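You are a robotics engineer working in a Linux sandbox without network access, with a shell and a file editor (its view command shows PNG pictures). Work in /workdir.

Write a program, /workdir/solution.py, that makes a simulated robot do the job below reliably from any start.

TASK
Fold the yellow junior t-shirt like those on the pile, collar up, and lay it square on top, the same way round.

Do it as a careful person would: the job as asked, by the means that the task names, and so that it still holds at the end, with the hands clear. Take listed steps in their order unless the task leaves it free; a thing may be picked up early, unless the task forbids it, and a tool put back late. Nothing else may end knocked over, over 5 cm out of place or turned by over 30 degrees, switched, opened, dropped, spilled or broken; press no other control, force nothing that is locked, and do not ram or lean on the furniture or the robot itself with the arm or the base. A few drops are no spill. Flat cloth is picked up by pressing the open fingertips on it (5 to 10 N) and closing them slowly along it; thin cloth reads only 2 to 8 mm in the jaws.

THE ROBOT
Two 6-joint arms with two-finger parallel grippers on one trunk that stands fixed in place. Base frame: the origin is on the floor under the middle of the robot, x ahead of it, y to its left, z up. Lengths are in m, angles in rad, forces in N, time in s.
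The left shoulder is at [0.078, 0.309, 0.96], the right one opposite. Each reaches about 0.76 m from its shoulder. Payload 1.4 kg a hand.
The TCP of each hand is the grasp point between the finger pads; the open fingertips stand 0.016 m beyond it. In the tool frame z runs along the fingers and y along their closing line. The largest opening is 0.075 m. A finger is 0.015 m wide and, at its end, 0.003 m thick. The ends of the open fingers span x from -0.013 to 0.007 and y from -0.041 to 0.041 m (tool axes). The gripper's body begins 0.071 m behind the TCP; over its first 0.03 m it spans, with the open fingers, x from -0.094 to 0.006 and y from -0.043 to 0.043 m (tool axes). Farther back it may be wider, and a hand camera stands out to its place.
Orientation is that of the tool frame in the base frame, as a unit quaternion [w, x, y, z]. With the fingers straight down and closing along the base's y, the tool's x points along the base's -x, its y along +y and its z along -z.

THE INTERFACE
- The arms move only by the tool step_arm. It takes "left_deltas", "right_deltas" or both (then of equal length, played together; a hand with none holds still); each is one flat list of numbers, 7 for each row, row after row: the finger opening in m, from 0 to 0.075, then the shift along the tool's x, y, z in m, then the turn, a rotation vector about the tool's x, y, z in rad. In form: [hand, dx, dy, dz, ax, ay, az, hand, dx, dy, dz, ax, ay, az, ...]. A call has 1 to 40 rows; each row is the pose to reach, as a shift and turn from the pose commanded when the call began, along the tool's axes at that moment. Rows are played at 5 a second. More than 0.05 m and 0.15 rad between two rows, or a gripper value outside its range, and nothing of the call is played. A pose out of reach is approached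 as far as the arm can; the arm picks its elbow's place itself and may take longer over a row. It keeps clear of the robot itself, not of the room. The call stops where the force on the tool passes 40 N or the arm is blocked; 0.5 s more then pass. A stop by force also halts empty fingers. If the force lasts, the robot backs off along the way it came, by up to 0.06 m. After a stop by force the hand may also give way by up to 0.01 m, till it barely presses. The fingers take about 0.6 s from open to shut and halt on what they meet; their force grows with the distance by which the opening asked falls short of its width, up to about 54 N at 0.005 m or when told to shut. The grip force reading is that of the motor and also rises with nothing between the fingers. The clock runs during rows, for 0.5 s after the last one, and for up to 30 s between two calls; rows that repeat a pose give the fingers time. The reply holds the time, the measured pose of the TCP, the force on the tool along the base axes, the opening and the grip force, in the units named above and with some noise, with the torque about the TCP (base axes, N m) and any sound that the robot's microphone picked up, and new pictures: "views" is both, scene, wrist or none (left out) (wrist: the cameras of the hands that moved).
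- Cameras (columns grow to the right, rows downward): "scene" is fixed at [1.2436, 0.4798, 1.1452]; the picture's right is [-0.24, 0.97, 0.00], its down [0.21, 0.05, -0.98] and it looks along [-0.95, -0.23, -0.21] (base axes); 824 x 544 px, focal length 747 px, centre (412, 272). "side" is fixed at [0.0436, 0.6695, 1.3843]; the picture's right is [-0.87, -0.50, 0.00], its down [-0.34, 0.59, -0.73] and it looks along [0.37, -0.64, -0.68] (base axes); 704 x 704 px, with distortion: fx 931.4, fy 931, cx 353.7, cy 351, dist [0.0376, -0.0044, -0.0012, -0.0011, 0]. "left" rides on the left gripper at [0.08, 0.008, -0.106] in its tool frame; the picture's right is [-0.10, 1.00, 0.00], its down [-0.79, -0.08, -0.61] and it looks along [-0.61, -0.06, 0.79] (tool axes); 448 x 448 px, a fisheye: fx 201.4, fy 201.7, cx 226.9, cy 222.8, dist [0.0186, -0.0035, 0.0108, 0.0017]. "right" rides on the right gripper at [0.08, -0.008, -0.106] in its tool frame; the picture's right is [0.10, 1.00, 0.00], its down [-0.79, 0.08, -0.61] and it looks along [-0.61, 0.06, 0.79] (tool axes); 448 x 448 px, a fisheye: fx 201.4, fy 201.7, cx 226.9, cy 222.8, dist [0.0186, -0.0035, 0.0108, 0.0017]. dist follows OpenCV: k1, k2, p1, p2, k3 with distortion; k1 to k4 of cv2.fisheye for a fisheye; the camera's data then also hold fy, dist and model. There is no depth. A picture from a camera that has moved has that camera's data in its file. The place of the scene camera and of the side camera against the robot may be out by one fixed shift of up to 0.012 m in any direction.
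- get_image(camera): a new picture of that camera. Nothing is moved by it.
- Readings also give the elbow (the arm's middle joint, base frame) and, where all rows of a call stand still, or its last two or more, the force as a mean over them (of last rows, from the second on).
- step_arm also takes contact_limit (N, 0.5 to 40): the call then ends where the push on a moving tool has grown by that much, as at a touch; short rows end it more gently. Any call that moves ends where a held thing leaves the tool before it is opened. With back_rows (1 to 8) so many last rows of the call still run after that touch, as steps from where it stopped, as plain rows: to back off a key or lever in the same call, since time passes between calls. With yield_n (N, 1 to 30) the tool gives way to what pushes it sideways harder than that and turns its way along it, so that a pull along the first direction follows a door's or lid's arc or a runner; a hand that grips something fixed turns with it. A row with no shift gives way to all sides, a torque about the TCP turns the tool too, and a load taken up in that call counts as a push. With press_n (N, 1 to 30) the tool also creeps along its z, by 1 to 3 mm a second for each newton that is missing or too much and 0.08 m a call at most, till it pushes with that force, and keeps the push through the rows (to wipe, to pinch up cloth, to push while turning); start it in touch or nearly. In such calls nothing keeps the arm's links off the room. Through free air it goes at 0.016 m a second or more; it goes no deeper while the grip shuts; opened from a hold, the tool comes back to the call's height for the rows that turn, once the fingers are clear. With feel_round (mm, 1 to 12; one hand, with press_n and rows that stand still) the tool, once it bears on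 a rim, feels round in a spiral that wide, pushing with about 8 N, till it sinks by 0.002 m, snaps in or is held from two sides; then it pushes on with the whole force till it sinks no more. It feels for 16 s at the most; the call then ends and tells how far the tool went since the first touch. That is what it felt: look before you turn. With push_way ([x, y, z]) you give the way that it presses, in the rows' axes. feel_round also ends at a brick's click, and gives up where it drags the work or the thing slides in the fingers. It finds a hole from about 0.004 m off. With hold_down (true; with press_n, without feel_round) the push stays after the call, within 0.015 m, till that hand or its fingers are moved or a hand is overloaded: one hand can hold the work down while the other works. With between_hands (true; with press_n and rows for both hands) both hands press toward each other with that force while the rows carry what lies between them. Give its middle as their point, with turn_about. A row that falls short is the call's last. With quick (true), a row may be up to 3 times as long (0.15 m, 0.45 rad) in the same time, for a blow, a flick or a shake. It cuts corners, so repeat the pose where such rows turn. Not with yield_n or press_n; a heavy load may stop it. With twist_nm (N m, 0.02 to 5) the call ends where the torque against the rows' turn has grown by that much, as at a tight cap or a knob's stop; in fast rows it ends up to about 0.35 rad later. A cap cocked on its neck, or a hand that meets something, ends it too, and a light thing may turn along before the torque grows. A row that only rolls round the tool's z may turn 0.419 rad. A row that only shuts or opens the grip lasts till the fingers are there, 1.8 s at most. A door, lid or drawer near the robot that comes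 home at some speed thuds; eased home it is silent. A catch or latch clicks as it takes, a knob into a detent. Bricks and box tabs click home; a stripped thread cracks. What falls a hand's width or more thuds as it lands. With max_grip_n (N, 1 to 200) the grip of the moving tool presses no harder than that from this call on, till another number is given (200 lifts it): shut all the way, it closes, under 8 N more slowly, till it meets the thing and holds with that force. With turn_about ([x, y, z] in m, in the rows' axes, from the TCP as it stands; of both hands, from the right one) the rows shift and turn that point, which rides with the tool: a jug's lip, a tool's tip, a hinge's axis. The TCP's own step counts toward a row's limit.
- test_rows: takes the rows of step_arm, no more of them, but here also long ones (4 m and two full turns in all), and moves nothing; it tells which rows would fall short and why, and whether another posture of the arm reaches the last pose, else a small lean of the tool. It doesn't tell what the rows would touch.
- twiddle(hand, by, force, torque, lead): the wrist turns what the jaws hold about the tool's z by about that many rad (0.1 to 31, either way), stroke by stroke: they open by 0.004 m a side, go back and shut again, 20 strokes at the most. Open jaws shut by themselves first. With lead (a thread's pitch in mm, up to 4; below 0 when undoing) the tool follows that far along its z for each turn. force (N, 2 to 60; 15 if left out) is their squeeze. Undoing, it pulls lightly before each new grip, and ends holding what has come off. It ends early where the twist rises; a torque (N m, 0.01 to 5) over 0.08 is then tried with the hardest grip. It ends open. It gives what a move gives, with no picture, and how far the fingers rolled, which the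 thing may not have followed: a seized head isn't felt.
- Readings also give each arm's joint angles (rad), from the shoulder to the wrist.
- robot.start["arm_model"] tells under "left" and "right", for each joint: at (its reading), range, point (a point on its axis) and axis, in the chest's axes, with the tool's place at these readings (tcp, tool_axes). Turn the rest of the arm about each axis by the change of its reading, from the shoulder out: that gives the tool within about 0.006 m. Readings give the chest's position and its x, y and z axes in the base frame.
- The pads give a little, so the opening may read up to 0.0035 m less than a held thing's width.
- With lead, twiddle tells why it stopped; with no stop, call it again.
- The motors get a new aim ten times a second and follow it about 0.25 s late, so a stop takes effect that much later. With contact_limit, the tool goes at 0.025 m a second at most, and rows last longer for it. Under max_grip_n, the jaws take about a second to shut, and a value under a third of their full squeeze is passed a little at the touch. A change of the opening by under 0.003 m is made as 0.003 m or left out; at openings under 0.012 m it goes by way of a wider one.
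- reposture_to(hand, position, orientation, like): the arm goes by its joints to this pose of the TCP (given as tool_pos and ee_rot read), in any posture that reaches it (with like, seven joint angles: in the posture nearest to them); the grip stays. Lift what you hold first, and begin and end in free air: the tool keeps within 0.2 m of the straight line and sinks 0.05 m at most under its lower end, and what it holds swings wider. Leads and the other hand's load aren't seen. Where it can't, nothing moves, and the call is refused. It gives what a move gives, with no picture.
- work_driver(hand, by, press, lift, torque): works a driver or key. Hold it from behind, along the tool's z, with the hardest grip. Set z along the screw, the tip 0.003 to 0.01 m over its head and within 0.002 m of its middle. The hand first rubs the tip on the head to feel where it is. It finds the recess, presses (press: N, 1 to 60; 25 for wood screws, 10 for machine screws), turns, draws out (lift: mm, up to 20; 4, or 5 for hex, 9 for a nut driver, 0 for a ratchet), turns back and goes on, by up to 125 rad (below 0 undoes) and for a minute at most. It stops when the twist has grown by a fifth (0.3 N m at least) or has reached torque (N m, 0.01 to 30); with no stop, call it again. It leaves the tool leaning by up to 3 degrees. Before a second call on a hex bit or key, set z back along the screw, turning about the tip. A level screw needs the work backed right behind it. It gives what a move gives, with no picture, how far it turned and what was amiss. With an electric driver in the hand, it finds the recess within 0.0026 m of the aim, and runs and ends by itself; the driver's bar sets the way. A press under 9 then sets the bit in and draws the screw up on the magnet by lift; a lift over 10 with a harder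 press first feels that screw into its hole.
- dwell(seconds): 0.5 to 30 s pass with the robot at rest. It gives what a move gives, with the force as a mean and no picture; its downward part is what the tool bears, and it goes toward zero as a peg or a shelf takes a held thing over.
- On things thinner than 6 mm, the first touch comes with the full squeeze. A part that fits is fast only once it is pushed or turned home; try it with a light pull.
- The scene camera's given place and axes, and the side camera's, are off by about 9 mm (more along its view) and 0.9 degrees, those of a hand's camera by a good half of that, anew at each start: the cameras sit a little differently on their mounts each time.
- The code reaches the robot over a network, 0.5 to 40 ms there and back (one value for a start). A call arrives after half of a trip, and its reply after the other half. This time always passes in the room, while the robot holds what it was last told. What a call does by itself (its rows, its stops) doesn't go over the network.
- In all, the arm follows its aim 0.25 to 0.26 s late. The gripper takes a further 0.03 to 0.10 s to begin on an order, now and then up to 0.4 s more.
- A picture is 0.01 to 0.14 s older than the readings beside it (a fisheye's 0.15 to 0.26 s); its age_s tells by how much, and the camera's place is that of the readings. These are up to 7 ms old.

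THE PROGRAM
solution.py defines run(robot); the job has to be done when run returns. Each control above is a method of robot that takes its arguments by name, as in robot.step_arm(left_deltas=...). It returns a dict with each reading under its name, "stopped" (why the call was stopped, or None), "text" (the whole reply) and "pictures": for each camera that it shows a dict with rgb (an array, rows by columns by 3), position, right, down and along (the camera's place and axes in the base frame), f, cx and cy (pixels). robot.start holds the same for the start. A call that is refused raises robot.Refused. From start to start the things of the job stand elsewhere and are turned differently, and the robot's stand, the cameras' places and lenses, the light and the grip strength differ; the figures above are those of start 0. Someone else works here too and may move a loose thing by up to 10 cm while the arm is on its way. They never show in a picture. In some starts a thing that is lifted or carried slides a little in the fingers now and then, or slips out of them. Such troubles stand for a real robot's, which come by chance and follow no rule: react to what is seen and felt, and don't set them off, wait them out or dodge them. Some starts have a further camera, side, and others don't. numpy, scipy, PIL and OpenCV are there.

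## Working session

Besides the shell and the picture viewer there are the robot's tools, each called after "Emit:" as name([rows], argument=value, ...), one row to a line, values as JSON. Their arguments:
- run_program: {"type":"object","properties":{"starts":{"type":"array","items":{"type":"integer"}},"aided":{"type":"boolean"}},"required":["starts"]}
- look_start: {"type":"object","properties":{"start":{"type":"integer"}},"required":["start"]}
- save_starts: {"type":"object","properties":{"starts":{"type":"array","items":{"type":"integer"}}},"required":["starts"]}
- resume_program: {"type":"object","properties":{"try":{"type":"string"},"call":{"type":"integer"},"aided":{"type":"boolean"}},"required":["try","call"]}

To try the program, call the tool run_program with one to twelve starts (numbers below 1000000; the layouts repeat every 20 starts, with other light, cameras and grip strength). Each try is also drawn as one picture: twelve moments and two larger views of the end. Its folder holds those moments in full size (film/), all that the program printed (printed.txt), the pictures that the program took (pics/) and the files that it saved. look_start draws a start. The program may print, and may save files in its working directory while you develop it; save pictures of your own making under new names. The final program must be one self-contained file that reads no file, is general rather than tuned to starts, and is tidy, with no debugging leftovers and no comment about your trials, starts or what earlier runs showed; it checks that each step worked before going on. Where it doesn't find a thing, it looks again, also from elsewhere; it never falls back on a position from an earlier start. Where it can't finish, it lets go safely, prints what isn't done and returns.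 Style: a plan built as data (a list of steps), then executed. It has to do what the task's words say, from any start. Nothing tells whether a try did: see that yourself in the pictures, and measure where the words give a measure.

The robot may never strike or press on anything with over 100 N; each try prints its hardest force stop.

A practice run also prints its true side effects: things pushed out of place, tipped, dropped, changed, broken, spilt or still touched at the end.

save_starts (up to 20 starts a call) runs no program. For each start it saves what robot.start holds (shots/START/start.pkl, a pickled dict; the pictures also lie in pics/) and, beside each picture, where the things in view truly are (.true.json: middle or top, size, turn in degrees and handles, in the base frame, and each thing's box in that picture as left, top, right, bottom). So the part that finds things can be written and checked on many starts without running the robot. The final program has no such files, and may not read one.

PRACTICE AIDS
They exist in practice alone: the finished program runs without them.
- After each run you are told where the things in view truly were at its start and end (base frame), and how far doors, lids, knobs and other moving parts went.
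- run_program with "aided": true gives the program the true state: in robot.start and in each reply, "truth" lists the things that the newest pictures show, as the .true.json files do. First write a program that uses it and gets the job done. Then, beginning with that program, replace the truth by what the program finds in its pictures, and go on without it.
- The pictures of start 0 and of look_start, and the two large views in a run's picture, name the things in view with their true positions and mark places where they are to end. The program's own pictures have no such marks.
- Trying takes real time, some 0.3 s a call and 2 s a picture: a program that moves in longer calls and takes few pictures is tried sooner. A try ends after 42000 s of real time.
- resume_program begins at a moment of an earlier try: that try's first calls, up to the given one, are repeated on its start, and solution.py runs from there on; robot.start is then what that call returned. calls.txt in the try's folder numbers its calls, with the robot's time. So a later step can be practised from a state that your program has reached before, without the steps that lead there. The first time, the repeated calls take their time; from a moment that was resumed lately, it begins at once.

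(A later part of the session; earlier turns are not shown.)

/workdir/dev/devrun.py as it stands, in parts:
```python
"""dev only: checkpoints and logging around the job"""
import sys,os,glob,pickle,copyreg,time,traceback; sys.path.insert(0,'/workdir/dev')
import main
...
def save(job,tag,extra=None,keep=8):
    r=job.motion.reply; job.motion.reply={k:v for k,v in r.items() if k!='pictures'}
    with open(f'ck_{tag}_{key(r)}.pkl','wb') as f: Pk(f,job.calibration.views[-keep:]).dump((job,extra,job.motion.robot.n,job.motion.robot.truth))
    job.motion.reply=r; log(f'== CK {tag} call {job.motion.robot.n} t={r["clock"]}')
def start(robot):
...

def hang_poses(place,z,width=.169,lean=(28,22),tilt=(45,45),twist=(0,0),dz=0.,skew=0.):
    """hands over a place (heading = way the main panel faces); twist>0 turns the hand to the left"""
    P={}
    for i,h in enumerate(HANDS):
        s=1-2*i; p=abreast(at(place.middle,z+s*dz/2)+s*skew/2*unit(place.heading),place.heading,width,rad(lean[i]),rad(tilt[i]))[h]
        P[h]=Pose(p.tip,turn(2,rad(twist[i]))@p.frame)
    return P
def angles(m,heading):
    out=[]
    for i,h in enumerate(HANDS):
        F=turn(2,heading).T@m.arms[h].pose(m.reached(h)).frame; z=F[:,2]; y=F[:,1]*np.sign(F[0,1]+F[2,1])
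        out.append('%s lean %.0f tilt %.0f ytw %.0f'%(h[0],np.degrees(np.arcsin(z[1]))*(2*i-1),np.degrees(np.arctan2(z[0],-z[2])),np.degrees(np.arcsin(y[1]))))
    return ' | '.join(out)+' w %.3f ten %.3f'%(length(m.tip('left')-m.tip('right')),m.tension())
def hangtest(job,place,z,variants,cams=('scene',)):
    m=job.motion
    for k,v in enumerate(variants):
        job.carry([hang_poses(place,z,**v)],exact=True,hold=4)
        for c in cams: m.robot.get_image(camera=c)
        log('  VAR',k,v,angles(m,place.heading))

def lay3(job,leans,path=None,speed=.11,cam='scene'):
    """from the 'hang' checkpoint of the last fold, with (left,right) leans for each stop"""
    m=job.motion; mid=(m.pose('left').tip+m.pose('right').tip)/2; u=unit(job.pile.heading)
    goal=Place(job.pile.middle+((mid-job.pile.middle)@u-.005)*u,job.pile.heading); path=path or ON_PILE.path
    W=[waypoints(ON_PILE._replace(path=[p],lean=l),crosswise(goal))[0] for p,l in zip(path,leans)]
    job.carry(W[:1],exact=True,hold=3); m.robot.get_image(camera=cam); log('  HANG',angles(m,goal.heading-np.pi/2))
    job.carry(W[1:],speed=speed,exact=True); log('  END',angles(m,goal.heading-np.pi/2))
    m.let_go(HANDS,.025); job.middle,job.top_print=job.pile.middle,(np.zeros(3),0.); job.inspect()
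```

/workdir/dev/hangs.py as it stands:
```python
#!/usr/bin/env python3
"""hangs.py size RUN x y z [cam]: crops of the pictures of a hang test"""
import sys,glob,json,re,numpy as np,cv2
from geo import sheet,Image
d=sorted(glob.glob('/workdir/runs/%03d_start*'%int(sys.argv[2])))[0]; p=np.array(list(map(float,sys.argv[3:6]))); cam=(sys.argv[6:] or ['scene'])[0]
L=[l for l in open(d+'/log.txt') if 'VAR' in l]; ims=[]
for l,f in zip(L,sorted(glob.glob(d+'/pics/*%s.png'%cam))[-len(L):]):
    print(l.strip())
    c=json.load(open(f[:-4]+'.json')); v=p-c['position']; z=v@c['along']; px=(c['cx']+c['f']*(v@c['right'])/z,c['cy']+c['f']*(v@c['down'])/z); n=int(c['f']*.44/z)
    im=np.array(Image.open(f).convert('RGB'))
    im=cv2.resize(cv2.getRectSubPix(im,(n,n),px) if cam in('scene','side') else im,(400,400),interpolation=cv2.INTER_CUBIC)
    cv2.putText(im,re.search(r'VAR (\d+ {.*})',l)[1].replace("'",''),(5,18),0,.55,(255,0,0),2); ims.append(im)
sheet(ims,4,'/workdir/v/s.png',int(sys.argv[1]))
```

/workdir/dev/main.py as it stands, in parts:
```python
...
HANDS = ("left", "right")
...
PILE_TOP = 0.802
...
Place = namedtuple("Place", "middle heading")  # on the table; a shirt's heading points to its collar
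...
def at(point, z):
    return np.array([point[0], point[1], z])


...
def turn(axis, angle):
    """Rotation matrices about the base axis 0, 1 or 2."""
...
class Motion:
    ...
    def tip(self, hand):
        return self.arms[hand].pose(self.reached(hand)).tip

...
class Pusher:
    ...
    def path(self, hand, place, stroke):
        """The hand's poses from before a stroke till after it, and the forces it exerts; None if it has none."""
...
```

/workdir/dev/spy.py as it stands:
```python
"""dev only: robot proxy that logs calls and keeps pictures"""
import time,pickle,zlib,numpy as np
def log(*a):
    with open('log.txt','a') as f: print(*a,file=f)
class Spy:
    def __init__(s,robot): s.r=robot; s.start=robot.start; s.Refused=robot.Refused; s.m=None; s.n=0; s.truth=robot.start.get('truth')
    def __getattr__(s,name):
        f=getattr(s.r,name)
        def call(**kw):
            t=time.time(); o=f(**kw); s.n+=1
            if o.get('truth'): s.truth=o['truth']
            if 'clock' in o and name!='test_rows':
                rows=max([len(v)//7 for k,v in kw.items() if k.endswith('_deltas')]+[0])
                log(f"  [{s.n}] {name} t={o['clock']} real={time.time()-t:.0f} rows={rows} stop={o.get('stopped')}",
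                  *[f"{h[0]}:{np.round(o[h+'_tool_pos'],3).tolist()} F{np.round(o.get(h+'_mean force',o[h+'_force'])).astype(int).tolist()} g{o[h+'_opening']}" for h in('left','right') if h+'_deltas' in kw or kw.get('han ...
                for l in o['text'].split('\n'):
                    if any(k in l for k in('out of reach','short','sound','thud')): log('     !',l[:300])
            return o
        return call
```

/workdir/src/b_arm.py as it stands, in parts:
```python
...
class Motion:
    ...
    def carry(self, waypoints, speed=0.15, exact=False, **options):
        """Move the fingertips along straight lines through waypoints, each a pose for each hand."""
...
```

View /workdir/v/s.png

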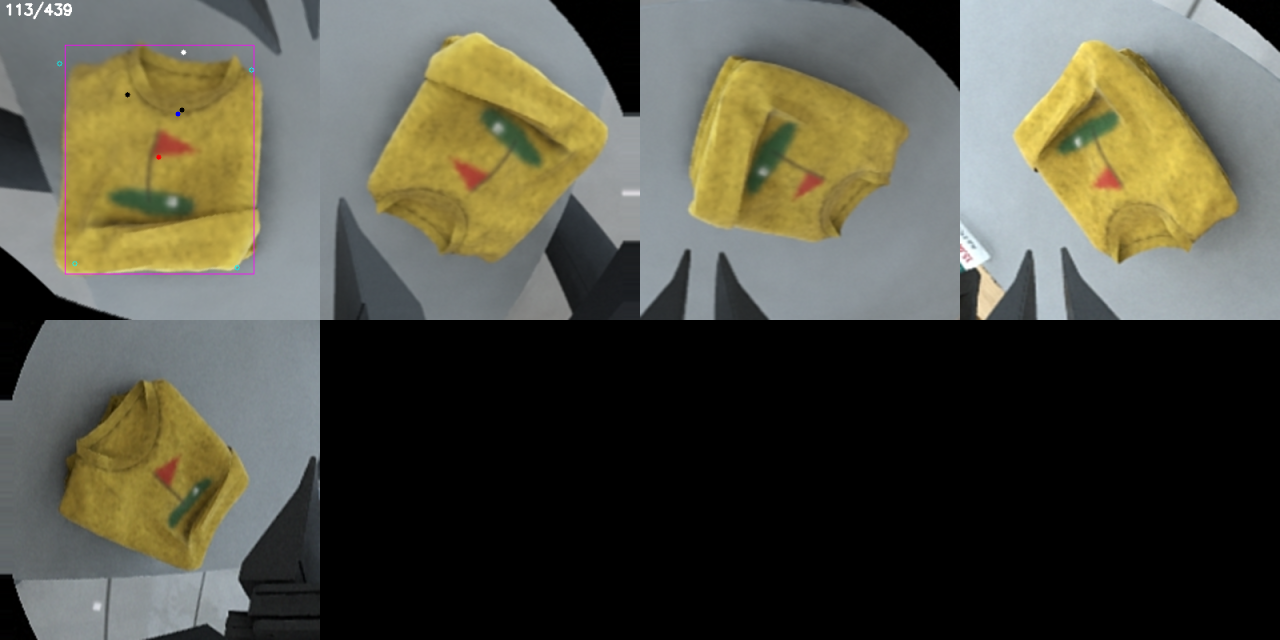

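```bash
cd /workdir/dev; python3 - <<'E'
s=open('devrun.py').read()
s=s.replace("def lay3(job,leans,path=None,speed=.11,cam='scene'):","def lay3(job,leans,path=None,speed=.11,cam='scene',film=()):")
s=s.replace("    job.carry(W[1:],speed=speed,exact=True); log('  END',angles(m,goal.heading-np.pi/2))\n","""    for k,part in enumerate([[w] for w in W[1:]] if film else [W[1:]]):
        job.carry(part,speed=speed,exact=True)
        for c in film: m.robot.get_image(camera=c)
        log('  VAR',k+1,{},angles(m,goal.heading-np.pi/2),*[np.round((m.tip(h)-at(job.pile.middle,PILE_TOP))@turn(2,job.pile.heading-np.pi/2)*1e3) for h in HANDS])
""")
open('devrun.py','w').write(s)
s=open('hangs.py').read()
s=s.replace("c['f']*.44/z","c['f']*float(os.environ.get('W',.44))/z").replace("import sys,","import os,sys,")
s=s.replace("sorted(glob.glob(d+'/pics/*%s.png'%cam))[-len(L):]","(lambda F:F[-len(L):] if cam in('scene','side') else F[-len(L)-2:-2])(sorted(glob.glob(d+'/pics/*%s.png'%cam)))")
s=s.replace("d=sorted(","ims=[]\nfor cam in sys.argv[6:] or ['scene']:\n  d=sorted(").replace("; cam=(sys.argv[6:] or ['scene'])[0]","").replace("\nL=[l","\n  L=[l").replace("]; ims=[]\nfor l,f","]\n  for l,f")
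open('hangs.py','w').write(s)
E
cat > ../solution.py <<'E'
import sys; sys.path.insert(0,'/workdir/dev')
from devrun import *
def run(robot):
    job,_=start(robot)
    lay3(job,[(42,8)]*6+[(38,12),(33,17),(28,22)],film=('scene','side','right'))
E
```

```text
(no output)
```

Emit:
resume_program(try="111_start439", call=118, aided=true)

```text
start 439: the program ran to its end; ended at 321 s after 39 calls; force stops 0; side effects: junior pile was pushed out of place; picture: runs/114_start439/film.png
truly, at the start (base frame, m): yellow junior t-shirt middle [0.517, -0.099, 0.77], its own corners (two of the hem, then the upper outer ends) [[0.482, -0.091, 0.742], [0.516, -0.123, 0.742], [0.53, -0.19, 0.741], [0.541, -0.007, 0.741]], the middle of its top edge [0.582, -0.103, 0.741], 21% lying open; folded yellow t-shirt middle [0.451, -0.468, 0.792], turned -118.0 degrees; folded yellow t-shirt middle [0.447, -0.463, 0.771], turned -116.0 degrees; folded yellow t-shirt middle [0.45, -0.472, 0.75], turned -119.0 degrees
truly, at the end (base frame, m): yellow junior t-shirt middle [0.426, -0.276, 0.819], its own corners (two of the hem, then the upper outer ends) [[0.408, -0.188, 0.815], [0.463, -0.231, 0.804], [0.442, -0.269, 0.807], [0.457, -0.223, 0.809]], the middle of its top edge [0.487, -0.167, 0.804], 30% lying open; folded yellow t-shirt middle [0.427, -0.259, 0.792], turned -21.0 degrees; folded yellow t-shirt middle [0.427, -0.261, 0.771], turned -20.0 degrees; folded yellow t-shirt middle [0.43, -0.26, 0.75], turned -21.0 degrees
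```

```bash
cd /workdir/dev; rm -f ../v/s.png; W=.36 python3 hangs.py 400 114 .45 -.27 .9 scene right | head -8; ls ../runs/114*/pics | head -40 | tr '\n' ' '
```

```text
VAR 1 {} l lean 42 tilt 39 ytw -2 | r lean 10 tilt 41 ytw 1 w 0.146 ten 0.025 [-56.  59. 272.] [-50. -87. 268.]
VAR 2 {} l lean 44 tilt 48 ytw -1 | r lean 10 tilt 46 ytw 1 w 0.147 ten 0.025 [-19.  59. 221.] [-12. -88. 221.]
VAR 3 {} l lean 45 tilt 53 ytw 1 | r lean 11 tilt 49 ytw 0 w 0.146 ten 0.023 [ 61.  59. 187.] [ 78. -86. 189.]
VAR 4 {} l lean 44 tilt 66 ytw -1 | r lean 11 tilt 48 ytw 1 w 0.146 ten 0.032 [124.  56. 157.] [174. -81. 164.]
VAR 5 {} l lean 44 tilt 49 ytw -1 | r lean 11 tilt 49 ytw 0 w 0.148 ten 0.020 [ 88.  57. 129.] [117. -88. 130.]
VAR 6 {} l lean 39 tilt 47 ytw -2 | r lean 14 tilt 52 ytw 0 w 0.148 ten 0.017 [ 33.  53. 103.] [ 42. -95.  98.]
VAR 7 {} l lean 34 tilt 50 ytw -2 | r lean 18 tilt 47 ytw 1 w 0.148 ten 0.015 [-29.  53.  73.] [-26. -95.  71.]
VAR 8 {} l lean 30 tilt 56 ytw 0 | r lean 20 tilt 35 ytw 4 w 0.151 ten 0.018 [-69.  54.  40.] [-64. -96.  39.]
148_right.json 148_right.png 150_scene.json 150_scene.png 152_scene.json 152_scene.png 153_side.json 153_side.png 154_right.json 154_right.png 156_scene.json 156_scene.png 157_side.json 157_side.png 158_right.json 158_right.png 160_scene.json 160_scene.png 161_side.json 161_side.png 162_right.json 162_right.png 164_scene.json 164_scene.png 165_side.json 165_side.png 166_right.json 166_right.png 168_scene.json 168_scene.png 169_side.json 169_side.png 170_right.json 170_right.png 172_scene.json 172_scene.png 173_side.json 173_side.png 174_right.json 174_right.png 
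```

View /workdir/v/s.png

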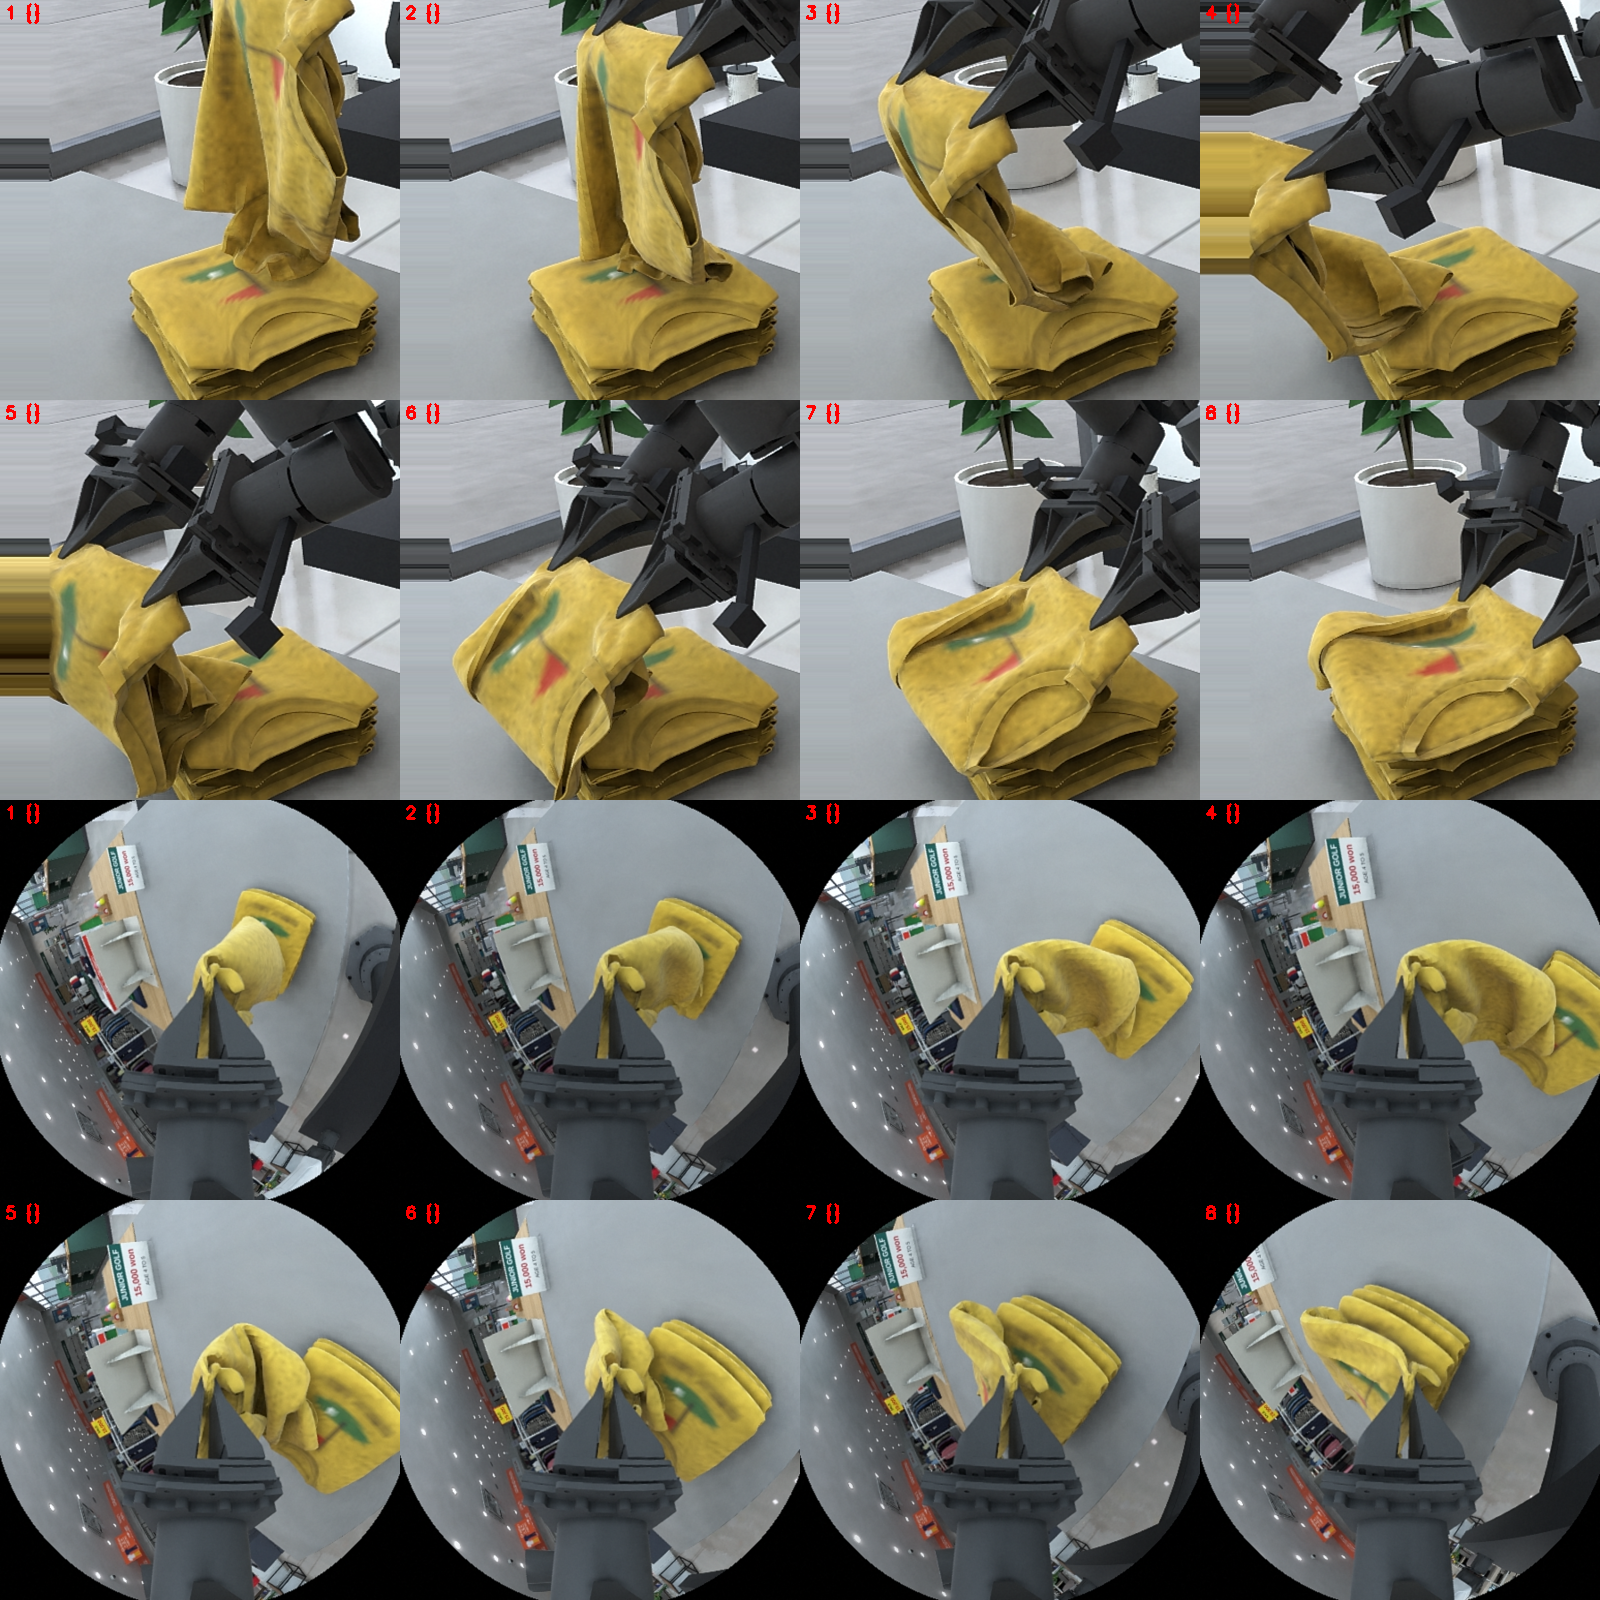

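```bash
cd /workdir/dev; python3 - <<'E'
s=open('devrun.py').read()
s=s.replace("twist=(0,0),dz=0.,skew=0.):","twist=(0,0),dz=0.,skew=0.,roll=(0,0)):").replace("turn(2,rad(twist[i]))@p.frame)","turn(2,rad(twist[i]))@p.frame@turn(2,-rad(roll[i])))")
open('devrun.py','w').write(s)
E
cat > ../solution.py <<'E'
import sys; sys.path.insert(0,'/workdir/dev')
from devrun import *
def run(robot):
    job,_=start(robot); L=dict(lean=(42,8))
    V=[{},L,dict(lean=(55,-8)),dict(L,tilt=(45,0)),dict(L,tilt=(0,0)),dict(L,tilt=(0,0)),dict(L,roll=(0,30)),dict(L,roll=(0,-30)),dict(L,roll=(30,0)),dict(L,roll=(-30,0)),dict(L,dz=.03),dict(L,dz=.06),dict(L,width=.21),dict(L,tilt=(80,10)),dict(L,tilt=(10,80)),L]
    hangtest(job,Place(np.array([.44,-.12,0]),rad(-32)),1.07,V,cams=('scene','right'))
E
```

```text
(no output)
```

Emit:
resume_program(try="111_start439", call=118, aided=true)

```text
start 439: the program ran to its end; ended at 332 s after 48 calls; force stops 0; side effects: junior pile was pushed out of place; junior tee is still touched; picture: runs/115_start439/film.png
truly, at the start (base frame, m): yellow junior t-shirt middle [0.517, -0.099, 0.77], its own corners (two of the hem, then the upper outer ends) [[0.482, -0.091, 0.742], [0.516, -0.123, 0.742], [0.53, -0.19, 0.741], [0.541, -0.007, 0.741]], the middle of its top edge [0.582, -0.103, 0.741], 21% lying open; folded yellow t-shirt middle [0.451, -0.468, 0.792], turned -118.0 degrees; folded yellow t-shirt middle [0.447, -0.463, 0.771], turned -116.0 degrees; folded yellow t-shirt middle [0.45, -0.472, 0.75], turned -119.0 degrees
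truly, at the end (base frame, m): yellow junior t-shirt middle [0.443, -0.124, 0.971], its own corners (two of the hem, then the upper outer ends) [[0.477, -0.058, 1.02], [0.446, -0.056, 0.841], [0.458, -0.139, 0.761], [0.456, -0.059, 0.963]], the middle of its top edge [0.508, -0.019, 0.981], 12% lying open; folded yellow t-shirt middle [0.427, -0.259, 0.792], turned -21.0 degrees; folded yellow t-shirt middle [0.427, -0.261, 0.771], turned -20.0 degrees; folded yellow t-shirt middle [0.43, -0.26, 0.75], turned -21.0 degrees
```

```bash
cd /workdir/dev; rm -f ../v/s.png; W=.4 python3 hangs.py 400 115 .44 -.12 .92 scene
```

```text
VAR 0 {} l lean 31 tilt 43 ytw -0 | r lean 25 tilt 44 ytw -0 w 0.145 ten 0.022
VAR 1 {'lean': (42, 8)} l lean 44 tilt 43 ytw -1 | r lean 11 tilt 44 ytw -1 w 0.145 ten 0.025
VAR 2 {'lean': (55, -8)} l lean 57 tilt 43 ytw -1 | r lean -3 tilt 46 ytw -4 w 0.144 ten 0.025
VAR 3 {'lean': (42, 8), 'tilt': (45, 0)} l lean 44 tilt 44 ytw -0 | r lean 15 tilt 14 ytw -0 w 0.145 ten 0.024
VAR 4 {'lean': (42, 8), 'tilt': (0, 0)} l lean 48 tilt 37 ytw 0 | r lean 16 tilt 14 ytw -1 w 0.143 ten 0.027
VAR 5 {'lean': (42, 8), 'tilt': (0, 0)} l lean 48 tilt 36 ytw 0 | r lean 15 tilt 14 ytw -0 w 0.144 ten 0.026
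VAR 6 {'lean': (42, 8), 'roll': (0, 30)} l lean 44 tilt 43 ytw -1 | r lean 9 tilt 42 ytw 30 w 0.143 ten 0.025
VAR 7 {'lean': (42, 8), 'roll': (0, -30)} l lean 44 tilt 43 ytw -0 | r lean 11 tilt 44 ytw -30 w 0.144 ten 0.025
VAR 8 {'lean': (42, 8), 'roll': (30, 0)} l lean 44 tilt 44 ytw 20 | r lean 11 tilt 45 ytw -2 w 0.143 ten 0.028
VAR 9 {'lean': (42, 8), 'roll': (-30, 0)} l lean 44 tilt 44 ytw -17 | r lean 11 tilt 44 ytw -2 w 0.145 ten 0.025
VAR 10 {'lean': (42, 8), 'dz': 0.03} l lean 44 tilt 43 ytw -1 | r lean 11 tilt 45 ytw -2 w 0.144 ten 0.025
VAR 11 {'lean': (42, 8), 'dz': 0.06} l lean 44 tilt 42 ytw -1 | r lean 12 tilt 45 ytw -4 w 0.144 ten 0.036
VAR 12 {'lean': (42, 8), 'width': 0.21} l lean 47 tilt 43 ytw -1 | r lean 13 tilt 45 ytw -3 w 0.153 ten 0.059
VAR 13 {'lean': (42, 8), 'tilt': (80, 10)} l lean 44 tilt 66 ytw -1 | r lean 13 tilt 13 ytw -0 w 0.146 ten 0.021
VAR 14 {'lean': (42, 8), 'tilt': (10, 80)} l lean 47 tilt 38 ytw 0 | r lean 10 tilt 67 ytw -0 w 0.147 ten 0.025
VAR 15 {'lean': (42, 8)} l lean 44 tilt 40 ytw -1 | r lean 12 tilt 48 ytw -3 w 0.147 ten 0.020
```

View /workdir/v/s.png

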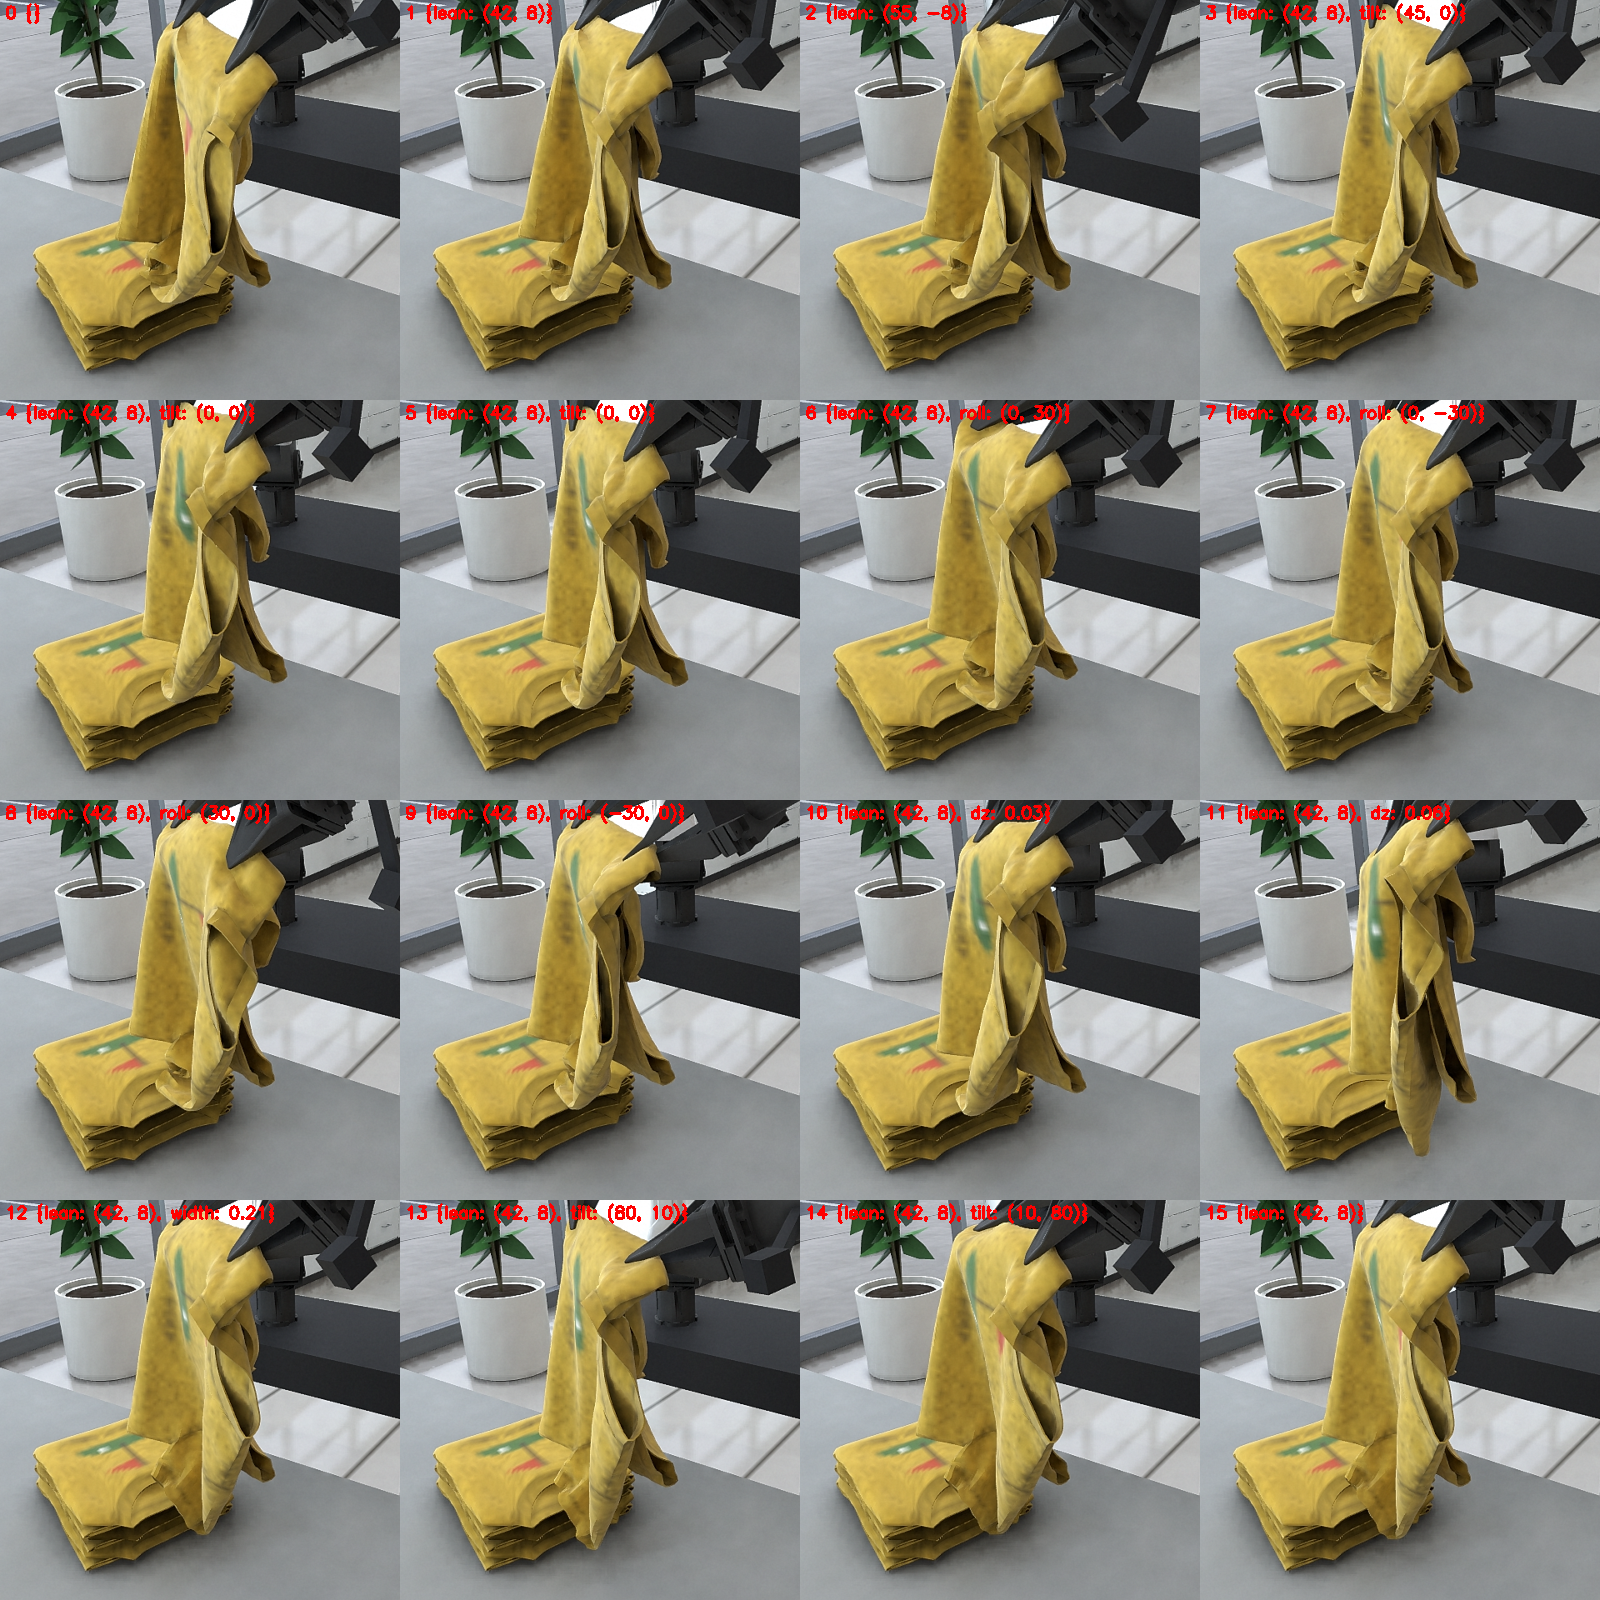

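```bash
cd /workdir/dev; grep -n -A4 "^ON_PILE" src_097/f_site.py src_107/f_site.py | cut -c1-200; python3 - <<'E'
s=open('devrun.py').read()
s=s.replace("        for c in film: m.robot.get_image(camera=c)\n","        for c in film or (): m.robot.get_image(camera=c)\n")
open('devrun.py','w').write(s)
E
cat > ../solution.py <<'E'
import sys; sys.path.insert(0,'/workdir/dev')
from devrun import *
def run(robot):
    job,_=start(robot)
    P=[(-0.05, 0.345, (45,15), -0.03), (-0.05, (0.275, 0.265), (45,15), -0.03), (-0.011, (0.225, 0.218), (50,20), -0.025),
    ((0.071, 0.081), (0.195, 0.192), (50,40), 0.005), ((0.133, 0.181), (0.166, 0.172), 50, 0.015),
    ((0.095, 0.12), 0.135, 50, 0.008), ((0.037, 0.042), 0.1, 52), (-0.025, 0.07, 55), (-0.066, 0.035, 55)]
    lay3(job,[(42,8)]*6+[(38,12),(33,17),(28,22)],P,film=('scene','right'))
E
```

```text
src_097/f_site.py:15:ON_PILE = Laying(0.157, (28, 22), PILE_TOP, [
src_097/f_site.py-16-    (-0.05, 0.345, 45, 0.005), (-0.05, (0.29, 0.26), 45, 0.01), ((-0.01, -0.02), (0.25, 0.218), 50, 0.015),
src_097/f_site.py-17-    ((0.06, 0.07), (0.205, 0.192), 50, 0.015), ((0.114, 0.162), (0.162, 0.172), 50, 0.015),
src_097/f_site.py-18-    ((0.082, 0.105), 0.135, 50, 0.01), (0.03, 0.1, 52), (-0.03, 0.07, 55), ((-0.064, -0.067), 0.035, 55)], None, None)
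src_097/f_site.py-19-
--
src_107/f_site.py:16:ON_PILE = Laying(0.157, (28, 22), PILE_TOP, [
src_107/f_site.py-17-    (-0.05, 0.345, 45, 0.005), (-0.05, (0.275, 0.265), 45, 0.005), (-0.01, (0.225, 0.218), 50, 0.005),
src_107/f_site.py-18-    ((0.073, 0.083), (0.195, 0.192), 50, 0.005), ((0.137, 0.184), (0.166, 0.172), 50, 0.005),
src_107/f_site.py-19-    ((0.098, 0.122), 0.135, 50, 0.003), ((0.038, 0.044), 0.1, 52), (-0.025, 0.07, 55), (-0.066, 0.035, 55)])
src_107/f_site.py-20-
```

Emit:
resume_program(try="111_start439", call=118, aided=true)

```text
start 439: the program ran to its end; ended at 321 s after 31 calls; force stops 0; side effects: junior pile was pushed out of place; picture: runs/116_start439/film.png
truly, at the start (base frame, m): yellow junior t-shirt middle [0.517, -0.099, 0.77], its own corners (two of the hem, then the upper outer ends) [[0.482, -0.091, 0.742], [0.516, -0.123, 0.742], [0.53, -0.19, 0.741], [0.541, -0.007, 0.741]], the middle of its top edge [0.582, -0.103, 0.741], 21% lying open; folded yellow t-shirt middle [0.451, -0.468, 0.792], turned -118.0 degrees; folded yellow t-shirt middle [0.447, -0.463, 0.771], turned -116.0 degrees; folded yellow t-shirt middle [0.45, -0.472, 0.75], turned -119.0 degrees
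truly, at the end (base frame, m): yellow junior t-shirt middle [0.429, -0.275, 0.816], its own corners (two of the hem, then the upper outer ends) [[0.413, -0.181, 0.808], [0.476, -0.222, 0.805], [0.414, -0.287, 0.81], [0.459, -0.22, 0.809]], the middle of its top edge [0.485, -0.159, 0.804], 32% lying open; folded yellow t-shirt middle [0.427, -0.259, 0.792], turned -21.0 degrees; folded yellow t-shirt middle [0.427, -0.261, 0.771], turned -20.0 degrees; folded yellow t-shirt middle [0.43, -0.26, 0.75], turned -21.0 degrees
```

```bash
cd /workdir/dev; python3 laid.py lR 320 116; cp ../v/s.png ../v/s2.png; rm -f ../v/s.png; W=.36 python3 hangs.py 400 116 .45 -.27 .9 scene right | head -8; python3 -c "
from PIL import Image
a,b=Image.open('../v/s.png'),Image.open('../v/s2.png'); c=Image.new('RGB',(1600,1920)); c.paste(a,(0,0)); c.paste(b.crop((0,0,1280,320)),(0,1600)); c.save('../v/s.png')"
```

```text
116_start439 mid [-14, -8, 14] size None yaw None corners [[96, 107, 6], [-106, 77, 40], [-114, -109, 10], [98, -96, 11]] top 0.851
VAR 1 {} l lean 44 tilt 43 ytw -1 | r lean 11 tilt 16 ytw 0 w 0.146 ten 0.023 [-57.  23. 267.] [ -48. -123.  268.]
VAR 2 {} l lean 44 tilt 48 ytw -1 | r lean 11 tilt 20 ytw 0 w 0.147 ten 0.025 [-18.  30. 221.] [ -11. -116.  220.]
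VAR 3 {} l lean 44 tilt 48 ytw -1 | r lean 11 tilt 39 ytw 0 w 0.147 ten 0.024 [ 62.  60. 189.] [ 78. -86. 191.]
VAR 4 {} l lean 44 tilt 66 ytw -1 | r lean 11 tilt 48 ytw 1 w 0.146 ten 0.034 [125.  66. 163.] [173. -72. 164.]
VAR 5 {} l lean 44 tilt 49 ytw -1 | r lean 11 tilt 49 ytw 0 w 0.148 ten 0.019 [ 89.  62. 122.] [117. -83. 129.]
VAR 6 {} l lean 39 tilt 47 ytw -2 | r lean 14 tilt 52 ytw 0 w 0.149 ten 0.016 [ 33.  53. 103.] [ 42. -95.  98.]
VAR 7 {} l lean 34 tilt 51 ytw -2 | r lean 18 tilt 47 ytw 1 w 0.148 ten 0.015 [-29.  54.  73.] [-26. -95.  70.]
VAR 8 {} l lean 30 tilt 55 ytw -0 | r lean 20 tilt 35 ytw 4 w 0.150 ten 0.019 [-69.  54.  40.] [-63. -96.  40.]
```

View /workdir/v/s.png

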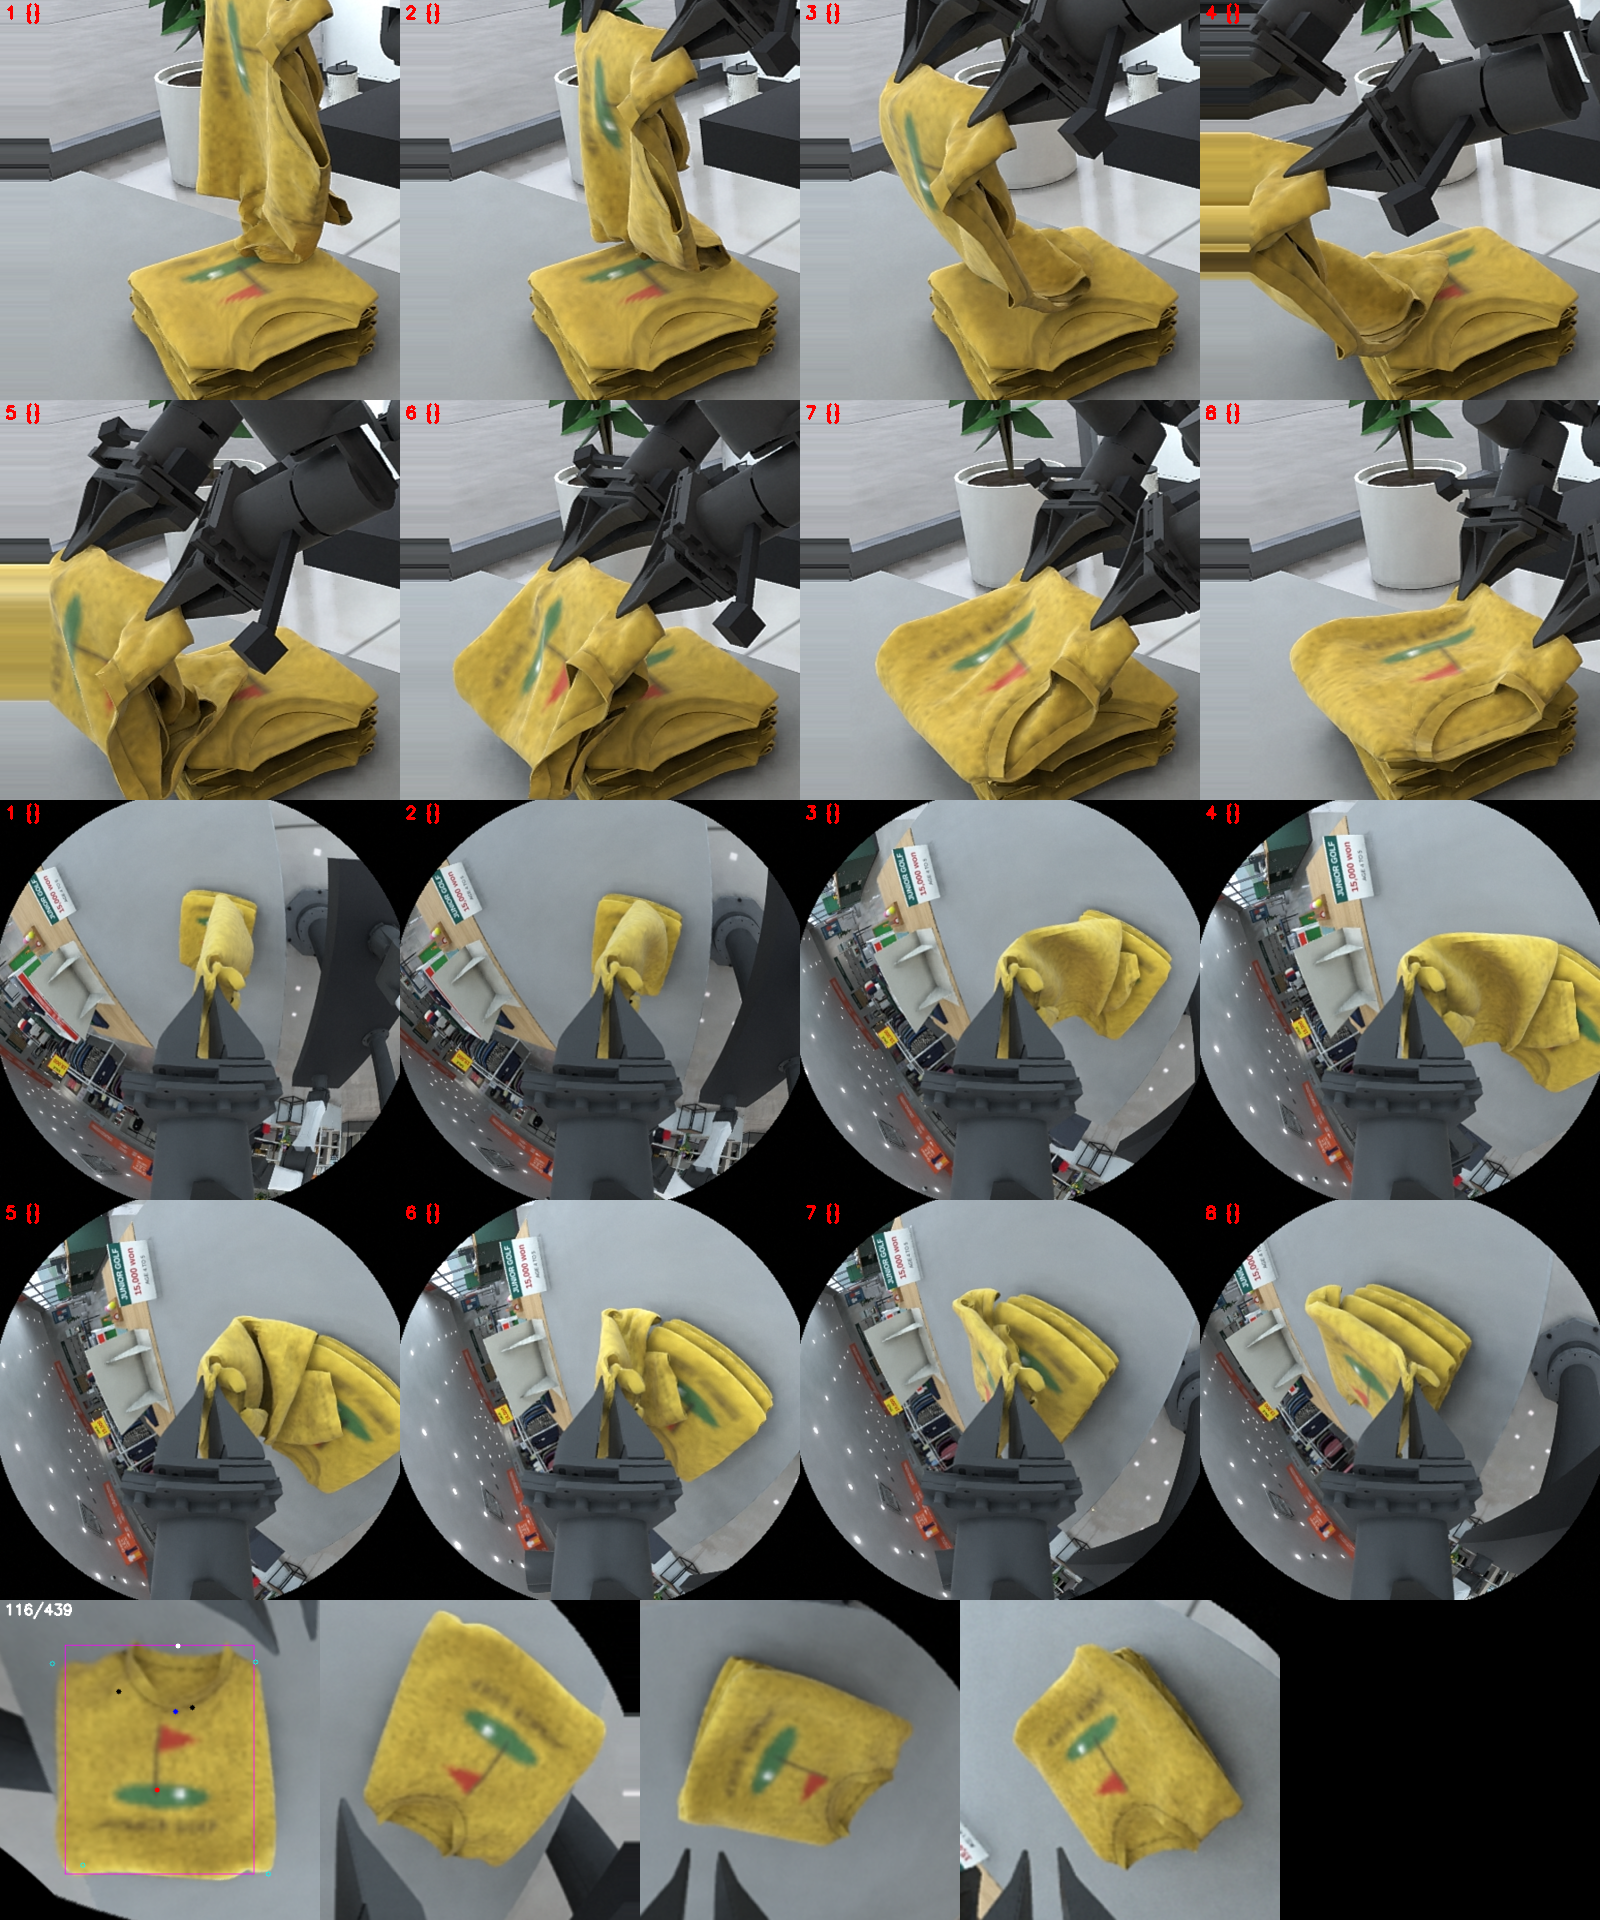

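```bash
cd /workdir/dev; cat > ../solution.py <<'E'
import sys; sys.path.insert(0,'/workdir/dev')
from devrun import *
def run(robot):
    job,_=start(robot)
    P=[(-0.05, 0.345, 45, -0.03), (-0.05, (0.275, 0.265), 45, -0.03), (-0.011, (0.225, 0.218), 50, -0.025),
    ((0.071, 0.081), (0.195, 0.192), 50, 0.005), ((0.133, 0.172), (0.166, 0.172), 50, 0.015),
    ((0.095, 0.115), 0.135, 50, 0.008), ((0.037, 0.042), 0.1, 52), (-0.025, 0.07, 55), (-0.066, 0.035, 55)]
    lay3(job,[(28,22)]*9,P)
E
```

```text
(no output)
```

Emit:
resume_program(try="111_start439", call=118, aided=true)

```text
start 439: the program ran to its end; ended at 316 s after 8 calls; force stops 0; side effects: junior pile was pushed out of place; picture: runs/117_start439/film.png
truly, at the start (base frame, m): yellow junior t-shirt middle [0.517, -0.099, 0.77], its own corners (two of the hem, then the upper outer ends) [[0.482, -0.091, 0.742], [0.516, -0.123, 0.742], [0.53, -0.19, 0.741], [0.541, -0.007, 0.741]], the middle of its top edge [0.582, -0.103, 0.741], 21% lying open; folded yellow t-shirt middle [0.451, -0.468, 0.792], turned -118.0 degrees; folded yellow t-shirt middle [0.447, -0.463, 0.771], turned -116.0 degrees; folded yellow t-shirt middle [0.45, -0.472, 0.75], turned -119.0 degrees
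truly, at the end (base frame, m): yellow junior t-shirt middle [0.425, -0.27, 0.82], its own corners (two of the hem, then the upper outer ends) [[0.42, -0.185, 0.811], [0.469, -0.216, 0.804], [0.41, -0.29, 0.811], [0.457, -0.223, 0.817]], the middle of its top edge [0.485, -0.163, 0.804], 29% lying open; folded yellow t-shirt middle [0.427, -0.259, 0.792], turned -21.0 degrees; folded yellow t-shirt middle [0.427, -0.261, 0.771], turned -20.0 degrees; folded yellow t-shirt middle [0.43, -0.26, 0.75], turned -21.0 degrees
```

```bash
cd /workdir/dev; cat > ../solution.py <<'E'
import sys; sys.path.insert(0,'/workdir/dev')
from devrun import *
def run(robot):
    job,_=start(robot)
    P=[(-0.05, 0.345, 45, -0.03), (-0.05, (0.275, 0.265), 45, -0.03), (-0.011, (0.225, 0.218), 50, -0.025),
    ((0.071, 0.081), (0.195, 0.192), 50, 0.005), ((0.133, 0.172), (0.166, 0.172), 50, 0.015),
    ((0.095, 0.115), 0.135, 50, 0.008), ((0.037, 0.042), 0.1, 52), (-0.025, 0.07, 55), (-0.066, 0.035, 55)]
    lay3(job,[(42,8)]*6+[(38,12),(33,17),(28,22)],P)
E
```

```text
(no output)
```

Emit:
resume_program(try="111_start439", call=118, aided=true)

```text
start 439: the program ran to its end; ended at 316 s after 8 calls; force stops 0; side effects: junior pile was pushed out of place; picture: runs/118_start439/film.png
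truly, at the start (base frame, m): yellow junior t-shirt middle [0.517, -0.099, 0.77], its own corners (two of the hem, then the upper outer ends) [[0.482, -0.091, 0.742], [0.516, -0.123, 0.742], [0.53, -0.19, 0.741], [0.541, -0.007, 0.741]], the middle of its top edge [0.582, -0.103, 0.741], 21% lying open; folded yellow t-shirt middle [0.451, -0.468, 0.792], turned -118.0 degrees; folded yellow t-shirt middle [0.447, -0.463, 0.771], turned -116.0 degrees; folded yellow t-shirt middle [0.45, -0.472, 0.75], turned -119.0 degrees
truly, at the end (base frame, m): yellow junior t-shirt middle [0.424, -0.274, 0.819], its own corners (two of the hem, then the upper outer ends) [[0.419, -0.185, 0.808], [0.464, -0.218, 0.804], [0.401, -0.292, 0.81], [0.458, -0.22, 0.815]], the middle of its top edge [0.489, -0.165, 0.804], 30% lying open; folded yellow t-shirt middle [0.427, -0.259, 0.792], turned -21.0 degrees; folded yellow t-shirt middle [0.427, -0.261, 0.771], turned -20.0 degrees; folded yellow t-shirt middle [0.43, -0.26, 0.75], turned -21.0 degrees
```

```bash
cd /workdir/dev; rm -f ../v/s.png; C=5 python3 laid.py lR 320 117 118
```

```text
117_start439 mid [-11, -2, 18] size None yaw None corners [[100, 99, 7], [-105, 80, 41], [-98, -79, 27], [93, -96, 7]] top 0.858
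118_start439 mid [-15, -3, 17] size None yaw None corners [[97, 102, 1], [-107, 82, 34], [-107, -78, 31], [95, -92, 7]] top 0.86
```

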